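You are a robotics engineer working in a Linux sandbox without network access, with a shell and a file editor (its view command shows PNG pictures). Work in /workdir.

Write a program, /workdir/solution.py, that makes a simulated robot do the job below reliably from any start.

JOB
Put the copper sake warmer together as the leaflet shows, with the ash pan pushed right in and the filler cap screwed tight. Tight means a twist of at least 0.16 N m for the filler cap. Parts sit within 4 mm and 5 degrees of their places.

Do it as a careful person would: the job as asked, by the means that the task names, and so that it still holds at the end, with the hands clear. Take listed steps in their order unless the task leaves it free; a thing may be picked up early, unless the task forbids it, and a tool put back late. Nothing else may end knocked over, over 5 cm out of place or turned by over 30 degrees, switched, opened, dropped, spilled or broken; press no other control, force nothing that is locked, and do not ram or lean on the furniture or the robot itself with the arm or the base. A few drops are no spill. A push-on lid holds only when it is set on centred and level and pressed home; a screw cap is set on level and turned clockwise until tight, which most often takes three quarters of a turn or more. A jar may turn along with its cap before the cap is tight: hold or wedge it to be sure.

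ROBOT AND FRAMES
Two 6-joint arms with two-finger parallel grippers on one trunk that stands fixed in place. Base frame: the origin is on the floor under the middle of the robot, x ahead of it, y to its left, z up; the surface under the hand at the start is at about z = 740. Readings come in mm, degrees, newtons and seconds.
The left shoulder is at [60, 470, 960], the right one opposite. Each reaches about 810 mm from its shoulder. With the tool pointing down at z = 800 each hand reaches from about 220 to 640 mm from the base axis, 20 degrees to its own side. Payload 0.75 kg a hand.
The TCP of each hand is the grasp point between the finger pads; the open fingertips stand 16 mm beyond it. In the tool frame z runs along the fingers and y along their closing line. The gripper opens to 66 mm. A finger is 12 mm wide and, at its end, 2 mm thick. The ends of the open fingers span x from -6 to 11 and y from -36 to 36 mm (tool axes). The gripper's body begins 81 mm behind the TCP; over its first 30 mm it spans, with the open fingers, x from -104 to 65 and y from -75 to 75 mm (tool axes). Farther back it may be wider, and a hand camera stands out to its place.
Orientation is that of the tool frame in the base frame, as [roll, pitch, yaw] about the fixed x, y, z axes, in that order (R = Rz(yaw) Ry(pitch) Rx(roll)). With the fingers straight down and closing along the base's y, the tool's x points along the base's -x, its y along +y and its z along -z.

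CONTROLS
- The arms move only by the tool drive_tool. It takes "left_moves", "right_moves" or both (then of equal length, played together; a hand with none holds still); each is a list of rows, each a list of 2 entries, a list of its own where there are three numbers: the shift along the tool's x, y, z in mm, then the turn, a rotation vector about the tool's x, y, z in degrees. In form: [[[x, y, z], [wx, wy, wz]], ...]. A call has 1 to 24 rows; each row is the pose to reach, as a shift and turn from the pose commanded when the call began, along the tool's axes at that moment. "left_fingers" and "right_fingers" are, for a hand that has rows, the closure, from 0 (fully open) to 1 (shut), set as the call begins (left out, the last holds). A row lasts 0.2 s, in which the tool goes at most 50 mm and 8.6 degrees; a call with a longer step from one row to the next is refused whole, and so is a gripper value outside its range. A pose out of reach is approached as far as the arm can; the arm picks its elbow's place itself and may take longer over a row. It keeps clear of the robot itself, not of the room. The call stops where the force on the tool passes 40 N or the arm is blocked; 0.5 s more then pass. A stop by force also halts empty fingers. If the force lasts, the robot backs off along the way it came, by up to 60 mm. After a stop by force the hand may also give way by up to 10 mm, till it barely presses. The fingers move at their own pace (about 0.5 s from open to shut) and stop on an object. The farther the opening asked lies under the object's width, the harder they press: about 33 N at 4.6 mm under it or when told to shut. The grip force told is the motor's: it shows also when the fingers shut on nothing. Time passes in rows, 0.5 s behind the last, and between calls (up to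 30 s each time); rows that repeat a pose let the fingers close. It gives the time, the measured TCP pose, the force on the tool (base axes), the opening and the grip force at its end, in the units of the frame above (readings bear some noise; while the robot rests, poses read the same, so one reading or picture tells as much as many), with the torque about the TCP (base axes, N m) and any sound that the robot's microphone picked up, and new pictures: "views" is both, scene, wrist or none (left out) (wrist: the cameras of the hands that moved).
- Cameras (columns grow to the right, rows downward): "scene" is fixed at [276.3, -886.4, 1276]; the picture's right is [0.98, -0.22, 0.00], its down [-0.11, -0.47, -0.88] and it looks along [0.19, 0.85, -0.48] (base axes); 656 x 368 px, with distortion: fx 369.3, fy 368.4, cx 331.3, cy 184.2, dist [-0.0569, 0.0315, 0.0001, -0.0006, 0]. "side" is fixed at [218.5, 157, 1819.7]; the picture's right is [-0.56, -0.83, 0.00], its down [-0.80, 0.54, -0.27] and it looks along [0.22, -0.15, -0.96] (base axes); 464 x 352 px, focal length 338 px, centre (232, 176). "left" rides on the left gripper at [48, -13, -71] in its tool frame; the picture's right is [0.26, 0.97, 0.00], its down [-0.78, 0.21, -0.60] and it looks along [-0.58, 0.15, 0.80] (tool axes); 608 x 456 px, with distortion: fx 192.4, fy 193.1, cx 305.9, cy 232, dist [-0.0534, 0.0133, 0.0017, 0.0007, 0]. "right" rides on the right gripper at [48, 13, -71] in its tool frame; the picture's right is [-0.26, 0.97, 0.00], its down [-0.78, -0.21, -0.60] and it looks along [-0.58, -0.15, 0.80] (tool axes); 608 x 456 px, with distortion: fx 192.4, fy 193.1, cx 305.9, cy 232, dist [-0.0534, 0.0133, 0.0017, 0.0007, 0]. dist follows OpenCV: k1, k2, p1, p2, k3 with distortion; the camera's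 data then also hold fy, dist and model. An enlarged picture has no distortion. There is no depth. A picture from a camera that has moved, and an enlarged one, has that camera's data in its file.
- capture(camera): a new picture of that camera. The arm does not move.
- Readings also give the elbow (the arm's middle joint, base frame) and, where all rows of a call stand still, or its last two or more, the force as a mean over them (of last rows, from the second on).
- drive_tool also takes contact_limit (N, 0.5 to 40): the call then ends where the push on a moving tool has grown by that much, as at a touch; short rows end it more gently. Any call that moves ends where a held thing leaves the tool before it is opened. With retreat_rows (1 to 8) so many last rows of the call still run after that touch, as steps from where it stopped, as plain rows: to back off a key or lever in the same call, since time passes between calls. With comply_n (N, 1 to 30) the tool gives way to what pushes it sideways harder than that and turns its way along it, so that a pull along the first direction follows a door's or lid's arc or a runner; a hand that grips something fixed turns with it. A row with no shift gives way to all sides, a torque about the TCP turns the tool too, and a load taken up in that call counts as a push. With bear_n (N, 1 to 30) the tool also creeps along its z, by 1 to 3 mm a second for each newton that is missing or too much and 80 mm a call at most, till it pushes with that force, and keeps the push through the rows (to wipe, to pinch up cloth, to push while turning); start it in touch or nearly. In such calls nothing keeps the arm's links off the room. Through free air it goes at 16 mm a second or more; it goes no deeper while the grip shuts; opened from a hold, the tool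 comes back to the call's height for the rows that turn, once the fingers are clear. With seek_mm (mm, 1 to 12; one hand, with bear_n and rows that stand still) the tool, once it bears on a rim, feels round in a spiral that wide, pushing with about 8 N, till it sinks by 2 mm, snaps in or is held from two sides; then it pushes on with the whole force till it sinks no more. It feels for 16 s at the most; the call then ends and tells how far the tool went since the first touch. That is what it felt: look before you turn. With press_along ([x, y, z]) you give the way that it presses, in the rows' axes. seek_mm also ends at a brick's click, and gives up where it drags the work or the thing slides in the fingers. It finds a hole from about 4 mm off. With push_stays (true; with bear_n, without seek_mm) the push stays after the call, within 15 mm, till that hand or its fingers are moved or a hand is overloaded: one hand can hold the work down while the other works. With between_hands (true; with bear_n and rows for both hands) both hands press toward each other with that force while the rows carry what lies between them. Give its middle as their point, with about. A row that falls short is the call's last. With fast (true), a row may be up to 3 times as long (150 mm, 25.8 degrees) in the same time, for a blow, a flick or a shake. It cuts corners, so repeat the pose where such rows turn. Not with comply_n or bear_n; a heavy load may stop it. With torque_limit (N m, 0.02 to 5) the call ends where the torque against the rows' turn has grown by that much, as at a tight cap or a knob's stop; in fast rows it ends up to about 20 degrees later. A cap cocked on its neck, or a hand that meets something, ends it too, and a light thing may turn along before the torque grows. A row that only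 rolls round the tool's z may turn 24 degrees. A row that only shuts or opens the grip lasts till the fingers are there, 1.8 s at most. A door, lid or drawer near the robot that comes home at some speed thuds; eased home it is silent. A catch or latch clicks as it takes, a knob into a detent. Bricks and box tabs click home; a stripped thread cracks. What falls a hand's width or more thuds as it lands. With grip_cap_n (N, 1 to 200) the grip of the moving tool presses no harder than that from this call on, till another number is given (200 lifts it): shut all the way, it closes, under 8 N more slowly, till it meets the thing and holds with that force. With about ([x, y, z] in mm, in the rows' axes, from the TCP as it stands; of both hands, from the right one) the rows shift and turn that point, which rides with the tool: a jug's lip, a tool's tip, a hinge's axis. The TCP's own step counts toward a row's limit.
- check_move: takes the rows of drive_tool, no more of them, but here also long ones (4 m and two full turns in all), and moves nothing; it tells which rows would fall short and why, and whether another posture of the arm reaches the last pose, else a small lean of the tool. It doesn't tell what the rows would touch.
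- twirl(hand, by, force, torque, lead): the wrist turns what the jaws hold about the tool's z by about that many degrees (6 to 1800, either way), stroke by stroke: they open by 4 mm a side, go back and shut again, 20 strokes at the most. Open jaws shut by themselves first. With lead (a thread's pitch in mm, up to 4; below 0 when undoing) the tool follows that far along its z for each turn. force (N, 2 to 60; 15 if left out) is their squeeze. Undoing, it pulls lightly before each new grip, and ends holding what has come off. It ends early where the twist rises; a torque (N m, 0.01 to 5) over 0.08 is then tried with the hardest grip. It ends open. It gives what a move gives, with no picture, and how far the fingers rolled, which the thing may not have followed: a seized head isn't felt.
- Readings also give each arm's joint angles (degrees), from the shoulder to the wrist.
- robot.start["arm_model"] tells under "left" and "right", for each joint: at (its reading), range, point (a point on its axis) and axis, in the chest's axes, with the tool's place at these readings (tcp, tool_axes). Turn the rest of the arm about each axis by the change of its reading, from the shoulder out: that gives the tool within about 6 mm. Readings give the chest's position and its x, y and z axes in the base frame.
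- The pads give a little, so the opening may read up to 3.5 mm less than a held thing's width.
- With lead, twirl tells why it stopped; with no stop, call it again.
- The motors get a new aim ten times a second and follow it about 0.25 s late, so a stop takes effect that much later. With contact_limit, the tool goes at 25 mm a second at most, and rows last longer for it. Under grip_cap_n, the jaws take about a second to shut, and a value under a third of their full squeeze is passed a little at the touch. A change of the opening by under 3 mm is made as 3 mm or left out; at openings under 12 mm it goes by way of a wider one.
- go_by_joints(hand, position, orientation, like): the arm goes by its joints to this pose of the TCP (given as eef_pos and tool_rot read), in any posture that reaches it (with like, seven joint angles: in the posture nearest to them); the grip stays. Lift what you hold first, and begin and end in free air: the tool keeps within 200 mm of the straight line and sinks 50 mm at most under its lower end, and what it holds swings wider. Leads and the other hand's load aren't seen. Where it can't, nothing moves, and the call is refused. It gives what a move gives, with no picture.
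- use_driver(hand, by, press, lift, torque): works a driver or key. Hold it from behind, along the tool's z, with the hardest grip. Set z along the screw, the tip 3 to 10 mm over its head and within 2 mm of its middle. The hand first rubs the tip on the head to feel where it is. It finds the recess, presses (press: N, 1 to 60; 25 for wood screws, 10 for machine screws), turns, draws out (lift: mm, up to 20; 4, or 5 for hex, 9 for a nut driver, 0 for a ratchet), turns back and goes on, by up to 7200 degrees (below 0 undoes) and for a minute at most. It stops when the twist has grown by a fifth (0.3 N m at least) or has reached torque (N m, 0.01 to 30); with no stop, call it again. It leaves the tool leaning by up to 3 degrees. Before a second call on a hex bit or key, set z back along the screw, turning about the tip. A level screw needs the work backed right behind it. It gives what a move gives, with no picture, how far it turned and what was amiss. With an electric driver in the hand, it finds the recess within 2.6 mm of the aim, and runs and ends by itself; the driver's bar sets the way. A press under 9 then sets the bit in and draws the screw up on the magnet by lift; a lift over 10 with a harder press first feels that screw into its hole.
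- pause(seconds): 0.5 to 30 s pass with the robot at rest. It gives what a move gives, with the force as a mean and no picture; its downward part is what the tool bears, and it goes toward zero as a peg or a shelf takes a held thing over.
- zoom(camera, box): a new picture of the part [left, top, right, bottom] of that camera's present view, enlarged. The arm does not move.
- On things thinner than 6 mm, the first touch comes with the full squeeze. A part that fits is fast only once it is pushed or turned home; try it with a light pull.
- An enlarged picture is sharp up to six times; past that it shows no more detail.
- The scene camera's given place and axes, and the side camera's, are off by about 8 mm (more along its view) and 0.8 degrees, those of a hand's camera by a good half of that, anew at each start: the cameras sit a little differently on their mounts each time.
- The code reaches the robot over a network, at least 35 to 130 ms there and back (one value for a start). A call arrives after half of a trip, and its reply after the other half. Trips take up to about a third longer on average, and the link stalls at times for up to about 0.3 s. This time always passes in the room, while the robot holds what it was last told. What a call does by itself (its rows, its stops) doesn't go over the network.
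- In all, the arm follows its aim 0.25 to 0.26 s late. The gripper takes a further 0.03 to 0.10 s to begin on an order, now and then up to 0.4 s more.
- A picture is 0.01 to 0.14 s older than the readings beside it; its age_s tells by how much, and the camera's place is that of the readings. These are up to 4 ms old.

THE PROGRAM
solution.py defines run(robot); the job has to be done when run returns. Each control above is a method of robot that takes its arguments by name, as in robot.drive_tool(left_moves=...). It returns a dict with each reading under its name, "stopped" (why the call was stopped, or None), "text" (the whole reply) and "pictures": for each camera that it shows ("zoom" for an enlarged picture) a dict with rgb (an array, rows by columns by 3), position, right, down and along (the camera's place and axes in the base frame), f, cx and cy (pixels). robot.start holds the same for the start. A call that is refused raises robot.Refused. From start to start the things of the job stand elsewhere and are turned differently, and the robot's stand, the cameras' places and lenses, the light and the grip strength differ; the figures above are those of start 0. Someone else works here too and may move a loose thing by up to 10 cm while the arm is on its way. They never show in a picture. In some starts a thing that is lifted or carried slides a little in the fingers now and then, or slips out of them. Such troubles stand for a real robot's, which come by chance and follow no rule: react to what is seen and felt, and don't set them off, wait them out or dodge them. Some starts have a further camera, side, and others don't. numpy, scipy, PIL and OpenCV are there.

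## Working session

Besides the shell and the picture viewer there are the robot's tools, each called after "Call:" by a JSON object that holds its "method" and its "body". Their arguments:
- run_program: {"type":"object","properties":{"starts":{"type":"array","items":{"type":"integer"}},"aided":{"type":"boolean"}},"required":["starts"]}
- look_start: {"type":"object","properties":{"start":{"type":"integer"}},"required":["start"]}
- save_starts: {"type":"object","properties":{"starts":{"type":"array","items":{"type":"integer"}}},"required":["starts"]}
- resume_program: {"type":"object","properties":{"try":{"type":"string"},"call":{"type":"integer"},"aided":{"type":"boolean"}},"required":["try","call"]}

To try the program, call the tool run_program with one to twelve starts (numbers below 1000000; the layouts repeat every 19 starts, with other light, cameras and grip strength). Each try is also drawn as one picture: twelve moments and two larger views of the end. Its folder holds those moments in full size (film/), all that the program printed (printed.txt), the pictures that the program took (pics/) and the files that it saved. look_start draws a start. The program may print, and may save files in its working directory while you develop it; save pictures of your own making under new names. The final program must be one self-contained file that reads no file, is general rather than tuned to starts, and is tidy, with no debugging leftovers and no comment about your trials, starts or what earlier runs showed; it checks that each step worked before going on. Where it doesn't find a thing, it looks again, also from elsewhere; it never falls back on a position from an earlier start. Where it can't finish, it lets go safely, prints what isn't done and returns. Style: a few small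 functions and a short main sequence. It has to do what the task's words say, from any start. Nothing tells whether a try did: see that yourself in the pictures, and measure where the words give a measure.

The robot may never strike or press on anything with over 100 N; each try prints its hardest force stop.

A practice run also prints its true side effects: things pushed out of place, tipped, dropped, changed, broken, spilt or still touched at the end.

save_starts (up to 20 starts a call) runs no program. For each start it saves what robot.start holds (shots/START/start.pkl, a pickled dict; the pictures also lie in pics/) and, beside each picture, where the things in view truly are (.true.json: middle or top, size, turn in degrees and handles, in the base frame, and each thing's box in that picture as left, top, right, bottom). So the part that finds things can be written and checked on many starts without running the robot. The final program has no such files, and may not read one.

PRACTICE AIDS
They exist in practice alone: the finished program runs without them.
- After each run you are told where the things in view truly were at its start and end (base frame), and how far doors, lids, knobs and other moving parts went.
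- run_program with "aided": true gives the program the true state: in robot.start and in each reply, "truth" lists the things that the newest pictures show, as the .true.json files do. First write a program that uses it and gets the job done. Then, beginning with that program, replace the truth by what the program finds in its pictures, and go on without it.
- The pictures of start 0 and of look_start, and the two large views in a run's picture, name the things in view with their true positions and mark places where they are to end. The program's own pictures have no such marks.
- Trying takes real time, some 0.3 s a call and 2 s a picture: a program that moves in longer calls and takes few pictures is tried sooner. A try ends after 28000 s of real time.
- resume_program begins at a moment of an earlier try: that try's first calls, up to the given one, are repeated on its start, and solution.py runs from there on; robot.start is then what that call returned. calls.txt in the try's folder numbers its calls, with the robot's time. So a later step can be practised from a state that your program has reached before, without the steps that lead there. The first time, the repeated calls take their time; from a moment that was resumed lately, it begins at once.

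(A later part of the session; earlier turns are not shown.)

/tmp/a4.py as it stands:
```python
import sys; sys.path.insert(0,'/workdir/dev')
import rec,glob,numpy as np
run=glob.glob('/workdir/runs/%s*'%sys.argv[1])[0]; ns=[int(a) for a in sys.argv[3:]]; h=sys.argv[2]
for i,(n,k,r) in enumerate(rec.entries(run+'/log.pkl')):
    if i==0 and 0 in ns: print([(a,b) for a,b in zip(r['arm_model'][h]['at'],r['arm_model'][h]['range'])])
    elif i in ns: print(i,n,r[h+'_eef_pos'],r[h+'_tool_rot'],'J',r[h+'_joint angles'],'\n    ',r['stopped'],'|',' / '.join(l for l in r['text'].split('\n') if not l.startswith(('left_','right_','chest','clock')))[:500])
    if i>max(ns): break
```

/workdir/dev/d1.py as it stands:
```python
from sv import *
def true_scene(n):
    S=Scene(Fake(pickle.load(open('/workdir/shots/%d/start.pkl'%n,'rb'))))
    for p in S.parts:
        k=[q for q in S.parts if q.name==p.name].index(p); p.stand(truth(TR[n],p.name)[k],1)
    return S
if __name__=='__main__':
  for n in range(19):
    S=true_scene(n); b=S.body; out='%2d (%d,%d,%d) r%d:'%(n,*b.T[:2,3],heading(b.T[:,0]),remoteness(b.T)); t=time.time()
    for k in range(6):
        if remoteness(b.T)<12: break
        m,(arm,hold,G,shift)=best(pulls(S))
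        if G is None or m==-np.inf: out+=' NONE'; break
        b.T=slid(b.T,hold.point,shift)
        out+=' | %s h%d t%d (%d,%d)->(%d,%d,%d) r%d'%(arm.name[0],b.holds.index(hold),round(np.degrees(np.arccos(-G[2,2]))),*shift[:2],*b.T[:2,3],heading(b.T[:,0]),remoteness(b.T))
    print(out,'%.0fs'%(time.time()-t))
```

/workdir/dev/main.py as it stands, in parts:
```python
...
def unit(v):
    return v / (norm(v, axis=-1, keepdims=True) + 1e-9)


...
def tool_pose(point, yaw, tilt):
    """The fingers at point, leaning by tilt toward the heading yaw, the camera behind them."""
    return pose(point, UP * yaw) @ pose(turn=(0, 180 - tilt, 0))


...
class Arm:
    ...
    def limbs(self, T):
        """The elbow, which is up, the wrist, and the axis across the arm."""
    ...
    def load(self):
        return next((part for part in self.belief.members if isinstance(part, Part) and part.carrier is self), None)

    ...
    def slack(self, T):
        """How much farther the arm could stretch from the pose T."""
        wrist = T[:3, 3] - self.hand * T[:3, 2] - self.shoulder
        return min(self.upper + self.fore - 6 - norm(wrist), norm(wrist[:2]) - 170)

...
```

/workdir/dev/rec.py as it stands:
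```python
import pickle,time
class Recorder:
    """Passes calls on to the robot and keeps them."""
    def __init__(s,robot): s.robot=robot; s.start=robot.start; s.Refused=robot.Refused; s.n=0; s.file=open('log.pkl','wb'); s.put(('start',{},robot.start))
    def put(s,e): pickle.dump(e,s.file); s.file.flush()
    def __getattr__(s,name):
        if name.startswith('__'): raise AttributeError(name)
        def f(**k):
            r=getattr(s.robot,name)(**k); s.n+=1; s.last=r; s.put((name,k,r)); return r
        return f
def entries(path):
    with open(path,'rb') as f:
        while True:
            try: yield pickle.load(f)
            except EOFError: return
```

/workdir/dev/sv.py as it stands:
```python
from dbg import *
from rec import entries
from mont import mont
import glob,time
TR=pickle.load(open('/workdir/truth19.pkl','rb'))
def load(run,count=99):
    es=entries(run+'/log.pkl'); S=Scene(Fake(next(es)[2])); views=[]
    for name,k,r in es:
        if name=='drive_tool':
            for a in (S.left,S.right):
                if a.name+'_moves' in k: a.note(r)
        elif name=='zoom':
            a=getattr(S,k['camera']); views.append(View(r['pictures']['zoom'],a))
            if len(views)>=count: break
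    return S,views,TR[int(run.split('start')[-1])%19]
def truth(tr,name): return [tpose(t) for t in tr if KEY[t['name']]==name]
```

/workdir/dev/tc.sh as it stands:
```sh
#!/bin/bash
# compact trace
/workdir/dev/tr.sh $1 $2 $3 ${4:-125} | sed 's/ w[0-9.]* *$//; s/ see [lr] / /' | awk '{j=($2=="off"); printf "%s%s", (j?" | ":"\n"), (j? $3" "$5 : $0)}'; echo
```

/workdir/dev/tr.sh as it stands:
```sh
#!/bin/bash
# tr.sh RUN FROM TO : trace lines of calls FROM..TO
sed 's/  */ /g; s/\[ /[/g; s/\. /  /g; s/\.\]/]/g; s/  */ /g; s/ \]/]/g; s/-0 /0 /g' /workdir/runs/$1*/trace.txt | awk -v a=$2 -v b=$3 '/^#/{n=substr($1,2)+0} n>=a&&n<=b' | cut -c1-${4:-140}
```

```bash
cd /workdir && dev/tc.sh 044_start15 150 200 130
```

```text
#150 body 0.89 n73 [-1.2 2.2 1.1 0.4 0.2 -0.3]
#151 mv l [9 -5 -58] miss [2.1 -1.6 1.7 -0.3 -0.3 0.2] F [-5 4 6]
#151 line_up ash pan body
#152 body 0.89 n38 [0.1 -0.2 0.1 0 0 0]
#152 ash pan 0.87 n319 [-0.6 1.8 -1.2 -0.1 -0.1 -0.3]
#153 body hidden
#153 ash pan 0.89 n107 [0 -0.2 0.1 0 0 -0] | 1.7 6.8
#154 mv l [3 -3 -1] miss [0.9 -1 0.2 0 -0.2 -0] F [-5 6 2]
#155 body 0.75 n17 [0 -0.1 0.1 0 0 0]
#155 ash pan 0.82 n320 [-0.3 -0.2 -0.3 0 0 -0]
#156 body hidden
#156 ash pan 0.87 n92 [0 -0.1 0.1 0 0 -0] | 0.5 1.4
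#157 mv l [4 -3 1] miss [-0.8 -0.4 1 -0.2 0 -0.2] F [-8 9 4] w15.3 f1 
#158 body hidden
#158 ash pan 0.81 n286 [-0.1 0.8 0.1 0.1 -0.1 -0.1] | 2.0 -4.3
#158 take right body tilt35 hd-180
#159 grip 30 -> 29.9
#160 mv r [0 0 123] miss [-1.6 2.9 2.1 0.5 0.1 0.5] F [0 3 -6]
#161 mv r [44 -60 -2] miss [1.5 -2.4 0.5 -0.2 0.2 -0.4] F [9 14 -0]
#162 mv r [-1 2 -51] miss [-0.8 -0.8 -0.3 -0.1 0 0.2] F [1 1 5]
#163 body 0.66 n385 [1.7 0.9 -0.1 0.1 -0.2 -0.1]
#164 mv r [1 1 -38] miss [0.6 0.9 -0.6 -0.2 -0.2 0.1] F [0 2 4]
#165 body 0.88 n214 [0.4 0.2 0 -0.1 0 -0.1]
#166 mv r [9 17 -28] miss [-0.2 2.8 2.2 0.3 0.1 0.2] F [-6 -9 3]
#167 mv r [0 -3 -2] miss [-1.1 -1.4 -3.6 -0.2 0.2 0.2] F [7 12 -4]
#168 mv r [1 1 4] miss [-0.9 0.5 0.8 0.1 0.1 0] F [2 6 -6]
#169 grip 0 -> 7.8 | 0.1 96.6
#170 mv r [0 -1 -2] miss [-0.5 1.4 1.3 -0.3 0.4 0.2] F [1 -6 16] w7.8 f14 
#171 mv l [5 -3 0] miss [-3.4 1.5 -1.4 -0.2 0.5 0.3] F [-16 15 8] w15.3 f6 
#172 body 0.86 n143 [-0.3 -1.2 -0.3 -0.2 0.1 0.1]
#172 ash pan 0.73 n295 [-0.2 1.6 0 1.3 -0.4 -0.2] | 0.9 93.0
#173 mv r [-1 0 -1] miss [0.1 1.1 1.3 -0.4 0.4 0.1] F [7 5 18] w7.8 f16 
#174 mv l [5 -3 2] miss [-5.2 2 -2.8 -0.5 0.8 0.4] F [-20 18 8] w15.3 f7 
#175 body 0.86 n144 [0 -0.2 -0.1 -0.1 0 0]
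#175 ash pan 0.74 n295 [-0.4 0.6 0.6 1.2 0.1 0] | 0.9 92.5
#176 mv r [-1 0 -1] miss [0.2 1.1 1.2 -0.6 0.5 0] F [12 10 21] w7.8 f19 
#177 mv l [5 -2 3] miss [-3.1 1.7 -2.8 -0.6 0.7 0.2] F [-20 19 6] w15.3 f11 
#178 body 0.86 n143 [-0.3 -0.3 -0.3 -0.1 0 -0.1]
#178 ash pan 0.76 n290 [-0.1 0.2 0.3 0.6 0 0] | 1.1 90.4
#179 mv r [-1 0 -1] miss [0.3 0.6 1.4 -0.7 0.8 0.1] F [11 5 22] w8.1 f21 
#180 mv l [4 -2 2] miss [-1.7 -0.1 -2.5 -1.3 0.8 0.6] F [-23 19 2] w15.3 f13 
#181 body 0.89 n137 [0.1 0 0.1 0 0 -0.1]
#181 ash pan 0.75 n282 [-0.2 -0.2 0.1 0 0 -0] | 2.0 86.6
#182 mv r [-1 0 -1] miss [0.4 -0.4 0.8 -1 1 -0.1] F [20 17 17] w8.1 f23 
#183 mv l [11 -6 2] miss [1.6 -2.4 0.7 -1.6 0 -0.1] F [-23 19 6] w15.3 f14 
#184 fingers 0.45 n57 [0 0 0 0 0 0]
#184 body 0.40/0.80 n131 [6.6 7.2 -0.2 -0.1 0 -3.6]
#184 ash pan 0.77 n251 [-0.3 -1.8 -1 -2.1 0.1 -0.5] | 2.6 80.9
#185 mv r [0 1 1] miss [-0.3 -0.6 -1.3 -1.4 1.2 -0.1] F [21 14 20] w8.1 f25 
#186 mv l [14 -3 0] miss [7.1 -6.9 3.6 -2.7 -1.5 -0.8] F [-26 20 2] w15.3 f20 
#187 fingers 0.50 n43 [0 0 0 0 0 -0]
#187 body 0.36/0.86 n118 [7.2 8.9 0 -0.1 0.1 -4.4]
#187 ash pan 0.43 n198 [-2.2 -4.1 -2.5 -0.8 -0.4 -0.1] | 7.1 72.0
#188 mv r [1 3 5] miss [-0.9 -2.3 -4.9 -2 1.4 -0.1] F [20 10 19] w7.8 f25 
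#189 mv l [13 -4 -1] miss [13.9 -10.2 4.9 -2.9 -3.7 -2.1] F [-28 20 0] w15.6 f24 
#190 fingers 0.27 n33 NO
#190 body 0.33/0.44/0.88 n114 [12.4 12.3 0.3 -0.2 0.1 -6.5]
#190 ash pan 0.37 n142 NO | 15.2 60.8
#191 mv r [-1 1 8] miss [0.1 -1.1 -7.9 -1.7 1.1 -0.2] F [25 16 10] w7.8 f25 
#192 mv l [12 -7 -5] miss [20.2 -9.5 5.8 -2.6 -5.2 -1.8] F [-28 20 -1] w16.6 f25 
#193 body 0.26 n37 NO | 17.8 24.6
#193 SETBACK the body is not where it was
#193 recover
#194 mv l [0 0 0] miss [-0.1 0.6 0.1 0.5 -0.2 -1.5] F [0 0 -4]
#195 grip 50 -> 49.9
#196 mv l [-13 12 40] miss [-2.3 0.8 -1.4 -0.3 0.6 1.6] F [9 -6 -7]
#197 mv r [0 0 0] miss [0.5 -1.9 0.7 0.3 0.6 -1.6] F [-5 -8 7]
#198 grip 50 -> 49.7
#199 mv r [-14 -13 40] miss [-1.8 -1.1 -2 -0.7 -0.3 1.5] F [7 12 -4]
#199 draw_near
#199 slide_in
#200 mv r [0 0 93] miss [-0.9 1.9 4.2 0.8 0 0.2] F [0 2 -6]
```

```bash
cd /workdir && dev/tc.sh 044_start18 172 197 130 | grep -v fingers; dev/tc.sh 044_start18 218 253 130 | grep -v fingers
```

```text
#172 grip 0 -> 7.9 | 1.1 96.0
#173 mv r [-1 -1 -2] miss [0.8 1.3 1.6 0.1 0.7 0] F [8 6 7] w7.9 f14 
#174 mv l [5 -3 1] miss [-4.5 1.2 -3.7 0.2 0.5 0.4] F [-20 16 6] w15.4 f6 
#175 body 0.83 n144 [2.3 -0.9 0.2 -0.3 0 -0.1]
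#175 ash pan 0.81 n244 [-2.6 0.9 0.7 2.6 -0.4 0.4] | 3.1 94.4
#176 mv r [-3 -3 -1] miss [1.9 1.4 0.9 -0.2 0.9 -0.2] F [20 20 7] w7.9 f17 
#177 mv l [3 -3 3] miss [-1.4 0 -0.8 -0.1 0.2 0.4] F [-17 12 1] w15.4 f9 
#178 body 0.77 n138 [1.9 1.1 -0.3 -0.3 0 -1]
#178 ash pan 0.88 n229 [0.1 -1.9 -0.1 -0.5 0 -0.1] | 1.0 92.6
#179 mv r [-1 0 -1] miss [0.6 -1.1 0.1 -0.4 1 -0.1] F [17 11 10] w8.2 f19 
#180 mv l [5 0 1] miss [-0.6 -1.5 -1.2 -0.6 0.2 0.3] F [-21 13 8] w15.4 f11 
#181 body 0.84 n139 [1.9 1.8 -0.1 0 0 -0.9]
#181 ash pan 0.85 n221 [-0.1 -3 0 0 0 0.2] | 1.7 90.4
#182 mv r [-1 1 0] miss [0.6 -1.2 -0.4 -0.8 1.3 0] F [22 16 15] w7.9 f22 
#183 mv l [5 0 1] miss [3 -3.2 -0.1 -0.7 0 0] F [-21 15 5] w15.4 f13 
#184 body 0.52/0.81 n149 [8 3.1 0.4 -0.2 -0.1 -2.3]
#184 ash pan 0.86 n208 [-2 -1.7 -0.7 -0.9 -0.1 -0.4] | 4.2 87.6
#185 mv r [-3 -2 2] miss [1.1 -1.6 -3 -0.9 1.5 0.1] F [26 20 13] w8.2 f24 
#186 mv l [11 -5 -0] miss [5.8 -3.1 1.3 -1 -0.5 -0.5] F [-22 16 5] w15.4 f15 
#187 body 0.33/0.66 n176 [5.7 6.8 -0.3 -0.1 0.1 -3.8]
#187 ash pan 0.87 n163 [-0.5 -3 -0.5 -1.6 0 -0.6] | 2.1 78.8
#188 mv r [1 3 5] miss [-1.6 -4.2 -5.4 -1.9 1.8 0.5] F [19 7 18] w7.9 f25 
#189 mv l [15 -3 -1] miss [11.9 -6.2 4.3 -1.7 -1.5 -1.3] F [-23 15 5] w15.4 f19 
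#190 body 0.45/0.68 n169 [6 4.8 0.7 0.3 0 -2.8]
#190 ash pan 0.58 n116 [-1.5 -4.4 -2.7 -2.2 -0.3 -0.5] | 3.9 61.3
#191 mv r [1 3 7] miss [-1.3 -4.4 -7.4 -1.9 1.9 -0] F [24 15 11] w7.9 f25 
#192 mv l [11 -9 -3] miss [10.8 -6.6 3.3 -1.5 -2 -1.3] F [-28 18 4] w15.6 f18 
#193 body 0.30/0.55/0.77 n149 [17.2 6.5 1 -0.3 -0.1 -4.1]
#193 ash pan 0.83 n71 [0.7 -2.6 -1.3 -2 1 -1.2] | 10.7 47.9
#194 mv r [-4 -2 12] miss [-1.3 -5.1 -12.6 -2.2 2 -0.7] F [27 21 7] w7.9 f25 
#195 mv l [8 -11 -3] miss [13.1 -5.8 3.3 -1.4 -2.9 -2.2] F [-29 20 3] w16.1 f19 
#196 body 0.30/0.19 n68 NO | 5.1 18.4
#196 SETBACK the body is not where it was
#196 recover
#197 mv l [0 0 0] miss [0 0.1 0.1 0.6 -0.1 -0.9] F [-9 9 -3]

#218 mv r [1 1 -48] miss [1.3 -0.3 0.4 -0.1 -0.2 -0.3] F [1 2 5]
#219 body 0.23/0.64 n337 [9.6 18.2 0.2 0.4 0.1 -7.3]
#220 mv r [6 -7 -40] miss [-1.3 1.2 -1.4 0 -0.1 0.4] F [-2 -2 2]
#221 body 0.75 n211 [0.8 -0.4 0.2 -0.2 -0.1 0]
#222 mv r [15 12 -27] miss [0.6 1.7 0.6 -0.1 -0.2 -0.3] F [-7 -8 2]
#223 mv r [-1 -2 -1] miss [0.2 -1.7 1.2 0.3 0.1 -0.2] F [7 12 -4]
#224 mv r [0 2 -1] miss [0.6 -1.3 1.3 0.1 -0.1 0.1] F [-6 -10 2]
#225 grip 0 -> 7.9 | 2.1 45.5
#226 mv r [-1 1 -2] miss [0.8 -0.1 2.4 -0.5 -0.1 -0.3] F [3 -4 15] w7.9 f14 
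#227 mv l [10 -10 -4] miss [-1.1 5.4 -2.5 0.4 0 -0] F [-27 25 12] w15.4 f6 
#228 body 0.86 n132 [1.7 2.4 0 -0.3 0.1 -1.3]
#228 ash pan 0.86 n154 [1.4 -4.7 1 3 -0.6 -0.5] | 2.3 40.9
#229 mv r [-2 -1 -1] miss [0.9 -1.5 0.3 -0.7 0.5 -0.9] F [21 17 10] w7.9 f21 
#230 mv l [6 -9 2] miss [3 -2.3 -1.3 -0.5 -1.7 -1.3] F [-24 22 5] w15.4 f12 
#231 body 0.47/0.89 n126 [4.5 7.8 -0.6 -0.3 0.1 -3]
#231 ash pan 0.81 n131 [-0.3 -5.7 0.5 -1.6 -0.4 -1] | 3.8 36.2
#232 mv r [1 2 1] miss [-0.9 -1.7 -0.9 -1.2 0.4 -0.3] F [13 3 26] w7.9 f25 
#233 mv l [10 -9 1] miss [7.5 -10.8 2.8 -1.7 -3.1 -0.6] F [-27 21 3] w15.4 f18 
#234 body 0.91 n120 [1.7 2.1 0.3 0 0.1 -1]
#234 ash pan 0.60 n76 [1.6 -4.5 1 -2.7 0.2 -0.1] | 10.1 13.2
#235 mv r [0 1 3] miss [-0.7 -2.2 -3.2 -1.3 0.5 -0.7] F [18 13 13] w7.9 f22 
#236 mv l [6 -3 -4] miss [2.6 -8 2.8 -1.1 -2.5 -1.6] F [-29 23 6] w15.6 f14 
#237 body 0.53/0.90 n129 [2.9 6.9 -0.4 -0.1 0 -2.6]
#237 ash pan 0.80 n67 [-3.2 -4.4 -3.2 -1.4 -0.2 -0.3] | 2.8 9.5
#238 mv r [2 2 3] miss [-2.4 -2.7 -3.4 -1.4 0.6 -0.4] F [14 2 14] w7.9 f24 
#239 mv l [5 -3 0] miss [4.1 -8.8 0.9 -1.2 -3.1 -1.4] F [-29 24 3] w15.6 f16 
#240 body 0.56/0.90 n120 [3.3 4.7 0.3 0 0 -2.1]
#240 ash pan 0.83 n68 [-1.9 -3.4 -1.3 -1.1 -0.2 0.2] | 2.0 3.1
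#241 mv r [2 2 5] miss [-2.2 -3.4 -5.5 -1.5 0.8 -0.7] F [11 0 14] w7.9 f24 
#242 mv l [2 -2 0] miss [4.3 -6.6 -1.2 -1.3 -3.8 -1.9] F [6 -5 3] w15.4 f16 STOP at 40 N (the readings are from after the stop); t
#243 body 0.53/0.89 n124 [2.5 5.9 0.3 0 0 -2.3]
#243 ash pan 0.93 n38 [1.2 -0.1 0.7 0 0 0.2] | 4.0 -1.3
#244 mv l [0 0 0] miss [-0.1 0.1 0 0 0 0] F [4 -2 0]
#245 mv r [0 0 0] miss [0.3 -0.5 0.3 0.2 0.2 -0.2] F [-10 0 -10]
#246 grip 30 -> 30.7
#247 mv r [-17 -11 39] miss [33.1 -17.6 30.3 3.9 -2.5 -4.4] F [10 11 -4]
#247 SETBACK the right arm does not get through
#247 recover
#248 mv r [0 0 0] miss [-0.1 -0.1 0 0 0 -0] F [8 10 -5]
#249 grip 50 -> 49.9
#250 mv r [-19 -11 37] miss [-0.7 -0.2 0.9 0.2 -0.1 -0.4] F [8 10 -4]
#250 draw_near
#250 carry ash pan
#251 mv r [-128 -385 79] miss [0.3 -1.1 -2.8 1.5 -0.1 -0.4] F [-3 0 -5]
#252 mv l [0 0 145] miss [-8 4.6 -144.3 2.2 3.1 0.9] F [1 0 3] w15.4 STOP at 40 N (the readings are from after the stop); the comm
#252 SETBACK the left arm does not get through
#252 recover
#252 draw_near
#252 carry ash pan
#253 mv l [0 0 144] miss [-7 4.1 -144 1.6 2.5 0.6] F [3 -2 4] w15.4 STOP at 40 N (the readings are from after the stop); the comma
#253 SETBACK the left arm does not get through
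#253 recover
#253 draw_near
#253 carry ash pan
```

```bash
cd /workdir && dev/tc.sh 044_start16 172 183 130; dev/tc.sh 044_start19 150 161 130;  dev/tc.sh 044_start20 126 137 130; dev/tc.sh 044_start16 353 376 150
```

```text
#172 mv l [2 1 -147] miss [0.8 1.5 -2 0 0.2 0.2] F [1 -1 4]
#173 ash pan 0.82 n328 [0 0.4 0 0 0.1 -0.1]
#174 mv l [0 -1 -37] miss [1.7 0.6 1.9 0.1 0 0.5] F [1 -1 4]
#175 ash pan 0.85 n164 [0.1 -0.5 0.3 0 0 -0.2]
#176 mv l [-2 0 -2] miss [-0.1 -0.6 0.2 0 0.1 -0.2] F [1 1 0]
#177 ash pan 0.86 n164 [-0.1 -0.1 0.1 0 0 0]
#178 mv l [11 1 -31] miss [2.1 -2.4 1.1 -0.2 -0.5 -0.2] F [-5 2 4]
#179 mv l [-2 2 -1] miss [-2.2 3.2 -2.2 0.2 0.6 -0.2] F [2 -1 -1]
#180 mv l [2 -3 2] miss [1.2 -0.3 0.9 -0.3 0 0.6] F [2 0 -3]
#181 grip 0 -> 15.4
#182 mv l [0 0 60] miss [1.2 0.2 -2.9 0.2 -0.3 0.1] F [0 2 -1] w0.0 STOP ow 6 (left hand): the held thing left the tool; the comma
#182 SETBACK the ash pan is not where it was
#182 recover
#183 mv l [0 0 0] miss [0 0 0 0 0 -0] F [0 2 0]

#150 grip 30 -> 29.8
#151 mv r [-5 -11 43] miss [2 -3.4 -0.8 -0.8 -0.7 0.8] F [9 10 -4]
#152 mv r [0 0 77] miss [-0.3 -1 0.6 0.2 -0.3 -0.1] F [2 2 -6]
#153 mv r [1 40 39] miss [2 -0.6 -0.9 -0.3 0.2 0.4] F [-12 -18 -6]
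#154 body 0.78 n640 [10.3 -1.2 -0.3 -0.3 0 -7.1]
#154 DONE the body
#154 CHECKPOINT 2
#154 slide_in
#155 mv r [-47 -242 15] miss [-2.9 0.2 1.5 0.6 -0.2 -0.1] F [7 8 1]
#156 mv r [-44 -243 14] miss [-0.7 -0.3 -0.5 0.8 0 -0.1] F [4 1 -2]
#156 take left ash pan tilt25 hd90
#157 grip 34 -> 33.9
#158 mv l [57 -42 -71] miss [-0.6 1 -1.8 0.1 0.7 -0.3] F [1 -1 5]
#159 mv l [1 -1 -143] miss [1 -0.4 0.6 0 -0.2 0.3] F [-1 0 2]
#160 ash pan 0.23/0.24/0.21 n338 NO
#160 SETBACK the ash pan is not where it was
#160 recover
#161 mv l [0 0 0] miss [0 0.1 0.3 -0.1 0 0] F [-2 1 1]

#126 grip 34 -> 34.3
#127 mv l [94 -22 -78] miss [-2.3 1.9 -3.6 0.1 0.5 -0.5] F [0 1 4]
#128 mv l [2 -2 -141] miss [1.9 -1.6 0.4 -0.1 0 0.1] F [2 1 5]
#129 ash pan 0.80 n335 [-0.3 0.3 0.9 0.1 0.1 -0]
#130 mv l [0 1 -41] miss [-0.3 -1.8 0.5 0.2 0.1 -0.2] F [2 -1 4]
#131 ash pan 0.78 n167 [0.1 0.2 0.3 0 0 0.1]
#132 mv l [11 4 -31] miss [3 -0.9 1.3 -0.2 -0.3 0.4] F [-4 0 4]
#133 mv l [-3 1 -1] miss [-1.4 0.5 -1 -0.1 0.2 -0.2] F [2 -1 -1]
#134 mv l [1 -1 1] miss [0.3 1.1 0.1 0.1 0.1 -0.2] F [0 1 -6]
#135 grip 0 -> 15.3
#136 mv l [0 0 60] miss [-0.3 1.8 -0.4 0.1 -0.6 0.5] F [0 -1 2] w0.0 STOP ow 7 (left hand): the held thing left the tool; the comm
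#136 SETBACK the ash pan is not where it was
#136 recover
#137 mv l [0 0 0] miss [0.1 -0.1 -0.1 0 0 -0] F [4 -1 0]

#353 grip 24 -> 24.1
#354 mv l [0 0 29] miss [0.7 -0.8 3 -0.5 -0.7 -0.2] F [3 -3 -5]
#355 mv l [93 142 -3] miss [-1.8 -0.7 -0.1 -0.4 0.6 0.2] F [-3 3 2]
#356 mv l [2 1 -150] miss [3.6 -1.2 4 -0.1 -0.4 -0] F [-7 4 5]
#357 grill 0.77 n411 [0.2 1.6 0.8 0.2 0.1 -0.6]
#358 mv l [-4 1 -43] miss [-1.4 2.5 -2.6 -0.1 0 0.2] F [1 -2 4]
#359 grill 0.70 n118 [0.5 -0.3 -0.7 0 -0.1 0.1]
#360 mv l [0 -2 2] miss [1.1 1.5 0.7 0.1 0 0.3] F [1 -2 -7]
#361 grill 0.73 n103 [0.2 0.3 0.1 0 0 -0]
#362 mv l [28 0 -21] miss [1 -1.6 1.4 -0.2 -0.1 -0] F [-9 5 6]
#363 mv l [-1 2 -1] miss [-1.8 0.9 -2.4 0.1 0.2 -0.2] F [2 -1 3]
#364 mv l [2 -1 2] miss [0.1 1.1 -0.2 0.2 -0.1 0.2] F [-6 5 4]
#365 grip 0 -> 4.9
#366 mv l [0 0 60] miss [-2.7 2 -4.8 0.6 0.5 0.1] F [10 -6 -10]
#367 grill 0.65 n137 [0.7 -1.3 0.4 0 0.1 0.1]
#367 carry grill
#368 mv l [0 0 125] miss [-1 0.1 2.1 -0.2 -0.2 -0.3] F [3 -2 -7]
#369 mv l [-64 52 -2] miss [41.2 -33.3 -0.2 0.9 -0.1 45.2] F [10 -7 -7] w4.5 SHORT the arm can't take that pose from this posture
#369 SETBACK the left arm does not get through
#369 recover
#369 draw_near
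#369 seat grill body
#369 carry grill
#370 mv l [-95 -65 0] miss [-3 0.8 13 -1.1 -0.6 0.2] F [-7 10 -1]
#371 mv l [-92 -66 -13] miss [1.5 0 0.3 0.2 -0.2 -0.5] F [-10 18 -2]
#372 mv l [1 -3 -29] miss [0.3 -1.9 2.1 -0.6 -1.1 0.5] F [-9 17 2]
#373 body 0.60 n93 [1.3 0.3 -0.4 0.1 0 -0.3]
#373 grill 0.69 n127 [-0.5 -2.8 -0.9 1.8 -2.2 3.2]
#373 line_up grill body
#374 body 0.62 n95 [-0.6 -0.8 -0.4 -0.1 0 -0]
#374 grill 0.68 n85 [-0.2 -0.1 -0.1 0.2 0.2 0.3] | 62.2 27.5
#375 mv l [44 -38 -15] miss [-38.8 34.2 15.5 -3.6 -1.9 4] F [-2 3 4] w4.9 SHORT joint 2, 5 at its end 
#375 SETBACK the left arm does not get through
#375 recover
#375 draw_near
#375 seat grill body
#375 carry grill
#376 mv l [-8 9 26] miss [0.2 1.7 -4.6 0.7 0.9 -0.2] F [14 -24 -2]
```

```bash
cd /workdir && python3 /tmp/a4.py 044_start16 left 366 368 369 370 2>&1 | cut -c1-520; dev/tc.sh 044_start17 335 357 150; python3 /tmp/a4.py 044_start17 left 340 341 346 347 2>&1 | cut -c1-520; python3 - <<'E'
import pickle
s=pickle.load(open('/workdir/shots/0/start.pkl','rb')); print(s['arm_model']['left'])
E
```

```text
366 drive_tool [624.7, 225.0, 823.2] [176.4, 54.8, 178.0] J [32.1, 43.4, 0.0, 88.2, -92.1, 27.6, 111.3] 
     None | left joints allow a turn about the tool's z of: [280.0, -60.0]
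368 drive_tool [623.7, 224.5, 949.1] [177.0, 55.0, 178.0] J [32.0, 29.7, 0.0, 85.4, -63.1, 30.6, 78.3] 
     None | left joints allow a turn about the tool's z of: [250.0, -90.0]
369 drive_tool [601.4, 243.2, 947.9] [176.5, 55.1, 155.2] J [23.6, 21.7, 0.0, 99.4, -32.2, 4.6, 31.4] 
     None | left hand out of reach, approached as far as the arm can: row 7 (row 7: the arm can't take that pose from this posture; short by 6.0 mm and 5.0 degrees) / left joints allow a turn about the tool's z of: [210.0, -160.0]
370 drive_tool [502.8, 180.6, 960.6] [178.3, 55.2, -157.4] J [50.6, 27.2, 0.0, 87.4, -61.5, 64.6, 102.2] 
     None | left joints allow a turn about the tool's z of: [270.0, -70.0]

#335 body 0.86 n139 [0.5 0.2 0.3 0 -0.1 -0.1]
#335 fire pot 0.85 n53 [0 0 0 0 -0.1 0]
#335 briquette 0.83 n79 [-0.1 -0.2 0.4 0.5 -0.2 0]
#335 LEFT briquette [-0.1 -0.2 0.4 0.5 -0.2 0]
#335 DONE the briquette
#335 CHECKPOINT 5
#335 seat grill body
#335 set_aside grill
#335 take left grill tilt60 hd-225
#336 grip 24 -> 23.5
#337 mv l [0 0 25] miss [-1.1 0.6 -6.8 0.3 0.4 -0.1] F [-10 8 -5]
#338 mv l [98 272 7] miss [1.3 1.8 4.5 -1.1 0.1 0.1] F [-11 0 1]
#339 mv l [-1 -2 -158] miss [5 -5.9 14.3 -0.7 -2.1 -0.5] F [-8 0 13]
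#340 grill 0.72 n424 [-2.2 -2.6 -0.4 -0.4 -0.1 0.1]
#341 mv l [-4 7 -53] miss [13.1 -9.2 51.4 -1.4 -5.3 -0.6] F [0 0 1] w23.5 STOP at 40 N (the readings are from after the stop); the commanded pose is n
#341 SETBACK the left arm does not get through
#341 recover
#342 mv l [0 0 0] miss [0.1 0.2 0.2 0 0 -0] F [2 0 0]
#343 grip 50 -> 49.6
#344 mv l [-16 27 25] miss [-1.7 -0.2 -2.4 0.3 0.6 0.1] F [11 0 -8]
#345 spin 128 j6 -174.9 M 0.23 z 853.1
#345 draw_near
#345 seat grill body
#345 set_aside grill
#345 take left grill tilt60 hd-225
#346 grip 24 -> 23.5
#347 mv l [0 0 119] miss [69.5 89.3 -66 -36 60.3 35.4] F [-13 -4 2]
#347 SETBACK the left arm does not get through
#347 recover
#348 mv l [0 0 0] miss [0.3 0.2 0.5 0 0.1 -0] F [-13 -4 1]
#349 grip 50 -> 49.6
#350 mv l [-16 27 26] miss [-2.7 1.8 -17.8 -0.5 1.6 -0] F [14 4 -5]
#350 draw_near
#350 seat grill body
#350 set_aside grill
#350 take left grill tilt60 hd-225
#351 grip 24 -> 23.5
#352 mv l [0 0 57] miss [0.4 0.3 2.3 0.1 -0.1 0.1] F [1 0 -5]
#353 mv l [-44 -134 -2] miss [-1.8 1.2 -1 0.2 -0.3 -0.2] F [14 2 -4]
#354 mv l [2 -1 -152] miss [7.1 -6.1 14.7 -0.3 -1.7 -0.2] F [-6 -1 10]
#355 grill 0.73 n408 [-0.1 -0.3 0 -0.2 0 0]
#356 mv l [-9 6 -53] miss [15.4 -7.7 51.3 -1.5 -5.9 -0.7] F [3 0 1] w23.5 STOP at 40 N (the readings are from after the stop); the commanded pose is n
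#356 SETBACK the left arm does not get through
#356 recover
#357 mv l [0 0 0] miss [0 0.2 0.1 0.1 0.1 -0.1] F [1 1 1]
Traceback (most recent call last):
  File "/tmp/a4.py", line 6, in <module>
    elif i in ns: print(i,n,r[h+'_eef_pos'],r[h+'_tool_rot'],'J',r[h+'_joint angles'],'\n    ',r['stopped'],'|',' / '.join(l for l in r['text'].split('\n') if not l.startswith(('left_','right_','chest','clock')))[:500])
                            ~^^^^^^^^^^^^^^
KeyError: 'left_eef_pos'
{'at': [51.74, 15.39, 0.0, 76.44, 0.02, 89.02, 51.41], 'range': [[-175.0, 175.0], [-104.0, 70.0], [0.0, 0.0], [2.0, 178.0], [-175.0, 175.0], [-105.0, 126.0], [-175.0, 175.0]], 'point': [[60.0, 470.0, -48.0], [60.0, 470.0, 0.0], [60.0, 470.0, 0.0], [144.9, 362.4, 273.4], [268.7, 205.4, 267.1], [330.5, 127.0, 263.9], [329.6, 128.2, 159.1]], 'axis': [[0.0, 0.0, -1.0], [0.7852, 0.6193, 0.0], [0.0, 0.0, 0.0], [0.7852, 0.6193, 0.0], [-0.619, 0.7848, 0.0319], [0.7852, 0.6193, -0.0003], [0.0095, -0.0115, 0.9999]], 'slides': [False, False, False, False, False, False, False], 'tcp': [328.7, 129.3, 64.1], 'tool_axes': [[-1.0, 0.0048, 0.0087], [0.0049, 0.9999, 0.0115], [-0.0087, 0.0115, -0.9999]]}
```

View /workdir/runs/044_start17/film.png

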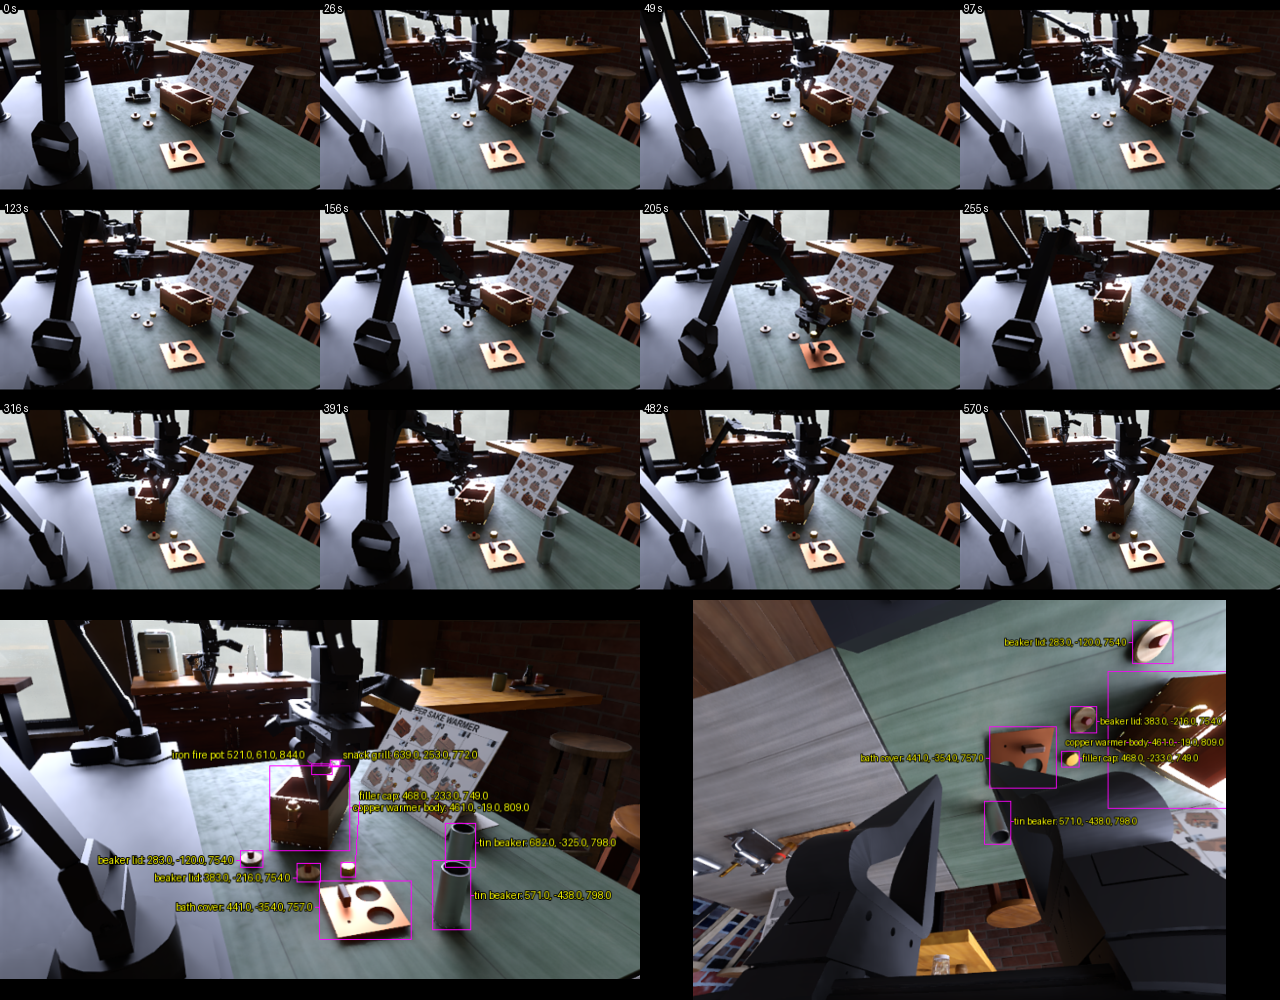

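```bash
cd /workdir && dev/tc.sh 044_start19 351 371 130; dev/tc.sh 044_start20 348 383 130; dev/tc.sh 044_start20 484 497 130; sed -n '/def cover_shape/,/^$/p' src/b_shapes.py >/dev/null
```

```text
#351 mv r [0 0 135] miss [-1.4 -1.2 1.2 0.1 -0.1 -0.2] F [1 1 -8]
#352 mv r [96 284 -1] miss [0.7 -0.8 -7.5 -1 0.5 0.4] F [-11 -11 -4]
#353 mv r [-1 1 -26] miss [0.4 -0.3 -0.5 -0.4 0.3 -0.5] F [0 1 2]
#354 fingers 0.48 n128 [0 0 0 0 0 -0]
#354 body 0.78 n80 [0.5 -0.2 -0.3 0 -0.1 -0]
#354 bath cover 0.73 n305 [0 -0.1 0.1 -0.3 -0.1 0.1]
#354 line_up bath cover body
#355 body 0.81 n81 [0 -0.2 -0.2 0 0 0]
#355 bath cover 0.74 n240 [0 0 0.1 -0.1 0.1 -0] | 46.2 35.2
#356 mv r [-27 37 -21] miss [0.3 0.1 -2.5 -0.1 0.1 0.2] F [-9 -11 -2]
#357 body 0.88 n18 [0.3 0.1 0.3 0 0 -0.1]
#357 bath cover 0.79 n306 [0 0.1 0 0.1 0 0] | 1.3 11.6
#358 mv r [-1 0 -7] miss [-0.4 -0.4 -3.3 -0.1 -0.1 0.1] F [3 3 1]
#359 body 0.97 n16 [0.2 0 0.1 0 0 -0]
#359 bath cover 0.79 n307 [0 0 0 0 0 -0] | 1.2 1.3
#360 mv r [0 1 1] miss [-0.1 -0.1 1.4 -0.2 0 -0.2] F [-11 -12 -3]
#361 body hidden
#361 bath cover 0.78 n308 [0 0 0 0 0 0] | 1.2 4.1
#362 mv r [0 1 -1] miss [0 0.4 0.7 -0.1 -0.1 -0.2] F [-1 0 0]
#363 body 0.96 n16 [-0.1 0 0.1 0 0 -0]
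#363 bath cover 0.78 n307 [0 0 0 0 0 -0] | 0.7 3.1
#364 mv r [0 0 -7] miss [-0.6 -0.4 -0.2 0.1 0.3 -0.1] F [0 0 7] w13.4 f2 
#365 body 0.93 n15 [0.5 0 -0.4 0 0 -0]
#365 bath cover 0.72 n327 [0.6 -0.1 0.4 -0.4 -2 0.2] | 1.4 -3.7
#366 mv r [0 1 -5] miss [-0.2 0.4 5.4 0.5 -0.1 0] F [11 12 1] w13.4 f1 
#366 leave bath cover body
#367 mv r [0 0 0] miss [0 0 0 0 -0.1 0.1] F [7 8 -0]
#368 grip 34 -> 33.6
#369 mv r [-5 -9 43] miss [0.7 1 3.9 0.7 -0.3 0.1] F [2 2 -6]
#370 body 0.66 n90 [-0.6 0.1 -0.4 0 0.3 -0.1]
#370 bath cover 0.74 n252 [0.7 0.4 3.2 0.2 -2.6 0.1]
#370 LEFT bath cover [0.5 0.4 2.7 0.2 -2.5 0]
#370 DONE the bath cover
#370 CHECKPOINT 7
#370 seat beaker bath cover
#370 take right beaker tilt30 hd0
#371 grip 62 -> 61.4

#348 mv r [49 305 -0] miss [0.6 0.7 -7.2 -0.9 0 0.2] F [-14 -13 -6]
#349 mv r [-1 -1 -23] miss [1.8 0.6 2.2 -0.3 -0.2 -0.2] F [2 2 3]
#350 body 0.82 n64 [2 0.6 -0.1 0 0 0]
#350 bath cover 0.76 n267 [0 -0.1 0.2 -0.6 -0.2 0]
#350 line_up bath cover body
#351 body 0.87 n64 [0.3 0.1 0.3 0 0 -0]
#351 bath cover 0.76 n220 [0 0 0 0 0.1 -0.1] | 44.0 37.6
#352 mv r [-27 34 -23] miss [-0.6 -1.5 -4.6 -0.3 0.6 0.3] F [2 2 2]
#353 body hidden
#353 bath cover 0.82 n267 [0 0.1 -0.1 0.1 0 0] | 1.6 10.3
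#354 mv r [0 1 -6] miss [-0.5 0.3 -0.7 -0.2 0.2 -0.1] F [1 2 2]
#355 body hidden
#355 bath cover 0.80 n267 [0 0 0 0 0 -0] | 0.8 4.1
#356 mv r [0 -1 -8] miss [-0.6 -0.4 0 -0.1 0 -0.2] F [2 4 10] w13.5 f2 
#357 body hidden
#357 bath cover 0.69 n267 [0.9 -0.2 0.3 -0.7 -2.8 0.3] | 1.1 -3.5
#358 mv r [0 0 9] miss [-0.1 -1.1 -4.1 -0.3 0.1 0] F [14 15 -4]
#358 line_up bath cover body
#359 body hidden
#359 bath cover 0.75 n265 [0.2 -0.4 0.6 -0.6 -0.4 0.2] | 1.2 2.0
#360 mv r [0 1 0] miss [0.3 -0.3 -0.1 0.1 0.3 -0.4] F [14 14 -4]
#361 body hidden
#361 bath cover 0.74 n265 [0.1 0 0 0 0 0] | 0.8 2.6
#362 mv r [0 0 -7] miss [-0.2 -0.2 1.8 -0.1 0 0.2] F [-1 0 8] w13.5 f2 
#363 body hidden
#363 bath cover 0.59/0.73 n264 [0.3 0.4 -0.1 0.7 -1 -0.2] | 0.5 -1.9
#364 mv r [0 0 8] miss [-0.6 0.1 -0.6 0.1 -0.5 0] F [13 14 -4]
#364 line_up bath cover body
#365 body hidden
#365 bath cover 0.81 n264 [0.1 0 0.2 0.1 -0.4 0] | 0.3 5.1
#366 mv r [0 0 -2] miss [-1.5 -0.9 -1.2 0.2 0.3 0.1] F [3 4 2]
#367 body hidden
#367 bath cover 0.81 n264 [0 0 0 0 0 0] | 1.8 1.4
#368 mv r [2 0 1] miss [-1.1 -1.6 -0.4 -0.2 0.3 0.1] F [-11 -12 -4]
#369 body hidden
#369 bath cover 0.81 n264 [0 0 0 0 0 -0] | 1.8 2.4
#370 mv r [1 1 0] miss [0.4 -1 -1.1 -0.5 -0.1 -0] F [-10 -12 -1]
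#371 body hidden
#371 bath cover 0.73 n261 [-0.1 -0.2 0.2 -0.3 0 0.1] | 1.2 2.1
#372 mv r [-1 1 1] miss [0.4 0.5 -2.2 0.1 0.1 -0.4] F [16 16 -5]
#373 body hidden
#373 bath cover 0.78 n260 [0.1 0.1 0 0.1 0.1 -0] | 1.4 0.8
#374 mv r [0 -1 2] miss [-0.1 0.2 0.8 -0.1 0 0] F [1 2 -10]
#375 body hidden
#375 bath cover 0.81 n261 [0 0 -0.1 0.1 0 -0] | 0.6 3.8
#376 mv r [1 -1 -8] miss [0 0.7 -1.7 -0.3 0.1 0] F [1 1 3] w13.5 f2 
#377 body hidden
#377 bath cover 0.68 n263 [0 0 -0.2 0 0 -0] | 0.9 -5.4
#378 mv r [0 -1 -4] miss [0.5 1.1 2.9 -0.1 0.1 0.1] F [12 13 -4] w13.5 f1 
#378 leave bath cover body
#379 mv r [0 0 0] miss [-0.6 -0.6 0.1 -0.1 0.1 -0] F [5 6 -8]
#380 grip 34 -> 33.5
#381 mv r [-6 -10 43] miss [3.4 -0.2 6.2 0.4 -0.2 -0.1] F [1 1 -7]
#382 body 0.86 n42 [0.2 -1.1 -0.1 0 0 0.2]
#382 bath cover 0.73 n252 [-0.9 0.9 -0.1 -0.2 -0.4 -0.2]
#382 LEFT bath cover [-0.1 0.8 0 -0.2 -0.4 -0.1]
#382 DONE the bath cover
#382 CHECKPOINT 7
#382 seat beaker bath cover
#382 take right beaker tilt25 hd15
#383 grip 62 -> 61.6

#484 body 0.79 n50 [0.1 -2.1 -0.3 0 0 -0]
#484 beaker lid 0.78 n168 [0.1 0.1 -0.4 0 0 -0]
#484 bath cover 0.72 n128 [0.3 2 -0.2 0.2 0.3 0.2]
#484 beaker 0.83 n68 [0.6 0.1 -1.4 -0.3 0.1 -0]
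#484 line_up beaker lid beaker
#485 body hidden
#485 beaker lid 0.84 n145 [0 0 0 0 0 0]
#485 beaker 0.85 n70 [0.1 0.1 -0.2 0 0 -0] | 1.4 25.5
#486 mv r [1 0 -15] miss [1.2 1.5 -2.9 -0.2 0 0.2] F [1 0 4]
#487 body hidden
#487 beaker lid 0.84 n165 [0 0 0 0 0 -0]
#487 beaker 0.86 n61 [0.1 0.2 0 0.1 0 0] | 2.3 7.6
#488 mv r [-1 -2 -5] miss [-0.2 0.1 -4 -0.2 0.1 0.3] F [14 12 -0]
#489 body hidden
#489 beaker lid 0.83 n168 [0 0 0 0 0 -0]
#489 beaker 0.77 n17 [-0.1 0.2 0 0 0 -0] | 0.4 -0.8
#490 mv r [0 -1 -3] miss [-0.3 -2.1 -0.8 -0.2 0.3 0] F [13 11 1] w13.0 f2 
#491 body hidden
#491 beaker lid 0.85 n168 [0 0 0 0 0 -0] | 2.0 -4.6
#492 mv r [0 2 -4] miss [0.7 -0.4 1.8 0.1 -0.1 0] F [3 3 9] w13.0 f1 
#492 leave beaker lid beaker
#493 mv r [0 0 0] miss [-0.3 -0.4 -0.1 -0.1 0.2 -0] F [-6 -6 2]
#494 grip 34 -> 34.1
#495 mv r [-6 -7 44] miss [-0.1 -1.2 1.3 0 -0.1 -0.3] F [2 2 -6]
#496 body 0.82 n51 [0 -0.6 -0.5 0.1 -0.2 0]
#496 bath cover 0.70 n140 [-1.1 0.7 -3.5 -0.1 -0.1 -0.3]
#496 beaker lid 0.75 n237 [-0.3 -2.1 4.2 1.1 -0.8 -0]
#496 LEFT beaker lid [-0.1 -1.5 3.5 0.9 -0.6 0]
#496 SETBACK the beaker lid does not sit in its place
#496 recover
#496 seat beaker lid beaker
#496 take right beaker lid tilt15 hd45
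#497 grip 34 -> 34.1
```

```bash
cd /workdir/dev && cat > /tmp/b.py <<'E'
import sys; sys.path.insert(0,'/workdir/dev')
from d1 import *
S=true_scene(0); a=S.left; print(a.upper,a.fore,a.hand)
for tilt in (35,45,55,60,65):
    print('tilt',tilt)
    for z in (900,950,1000,1050,1100):
        row=[]
        for r in (350,450,550,620,680):
            T=tool_pose((60+r,470,z),0,tilt); e,w,c=a.limbs(T); f=unit(w-e)
            row.append('%4.0f'%(np.degrees(np.arcsin(-T[2,2]))-np.degrees(np.arcsin(-f[2]))) if a.slack(T)>0 else '   -')
        print('  ',z,*row)
E
python3 /tmp/b.py; grep -h "LEFT bath" /workdir/runs/0[34]*/trace.txt | sed 's/  */ /g' | cut -c1-80
```

```text
305.8321925500976 299.9179387765927 199.82134520616157
tilt 35
   900   13   17   25   35   47
   950   25   26   34   42   55
   1000   36   36   42   51    -
   1050   46   45   51   60    -
   1100   56   55   61   73    -
tilt 45
   900   -3    1    9   17   27
   950   10   11   17   25   35
   1000   22   21   26   33   43
   1050   33   31   35   42   53
   1100   43   40   44   52    -
tilt 55
   900  -22  -16   -8    1   10
   950   -7   -6    1    8   17
   1000    7    5   10   16   24
   1050   19   15   19   24   33
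   1100   29   25   28   33   43
tilt 60
   900  -32  -25  -16   -8    1
   950  -16  -14   -8   -0    8
   1000   -1   -3    1    8   15
   1050   11    7   10   16   24
   1100   22   17   19   25   33
tilt 65
   900    -  -34  -24  -16   -7
   950    -  -23  -16   -9   -1
   1000    -  -12   -7   -1    7
   1050    -   -1    2    7   15
   1100    -    9   11   16   24
#446 LEFT bath cover [-0.5 0.2 0.2 -0. -0.2 -0.1]
#454 LEFT bath cover [-0.2 1.3 3. 1.9 -0.1 0.1]
#429 LEFT bath cover [ 0.4 -0.1 -0.2 -0.3 0. 0.1]
#370 LEFT bath cover [ 0.5 0.4 2.7 0.2 -2.5 0. ]
#382 LEFT bath cover [-0.1 0.8 -0. -0.2 -0.4 -0.1]
```

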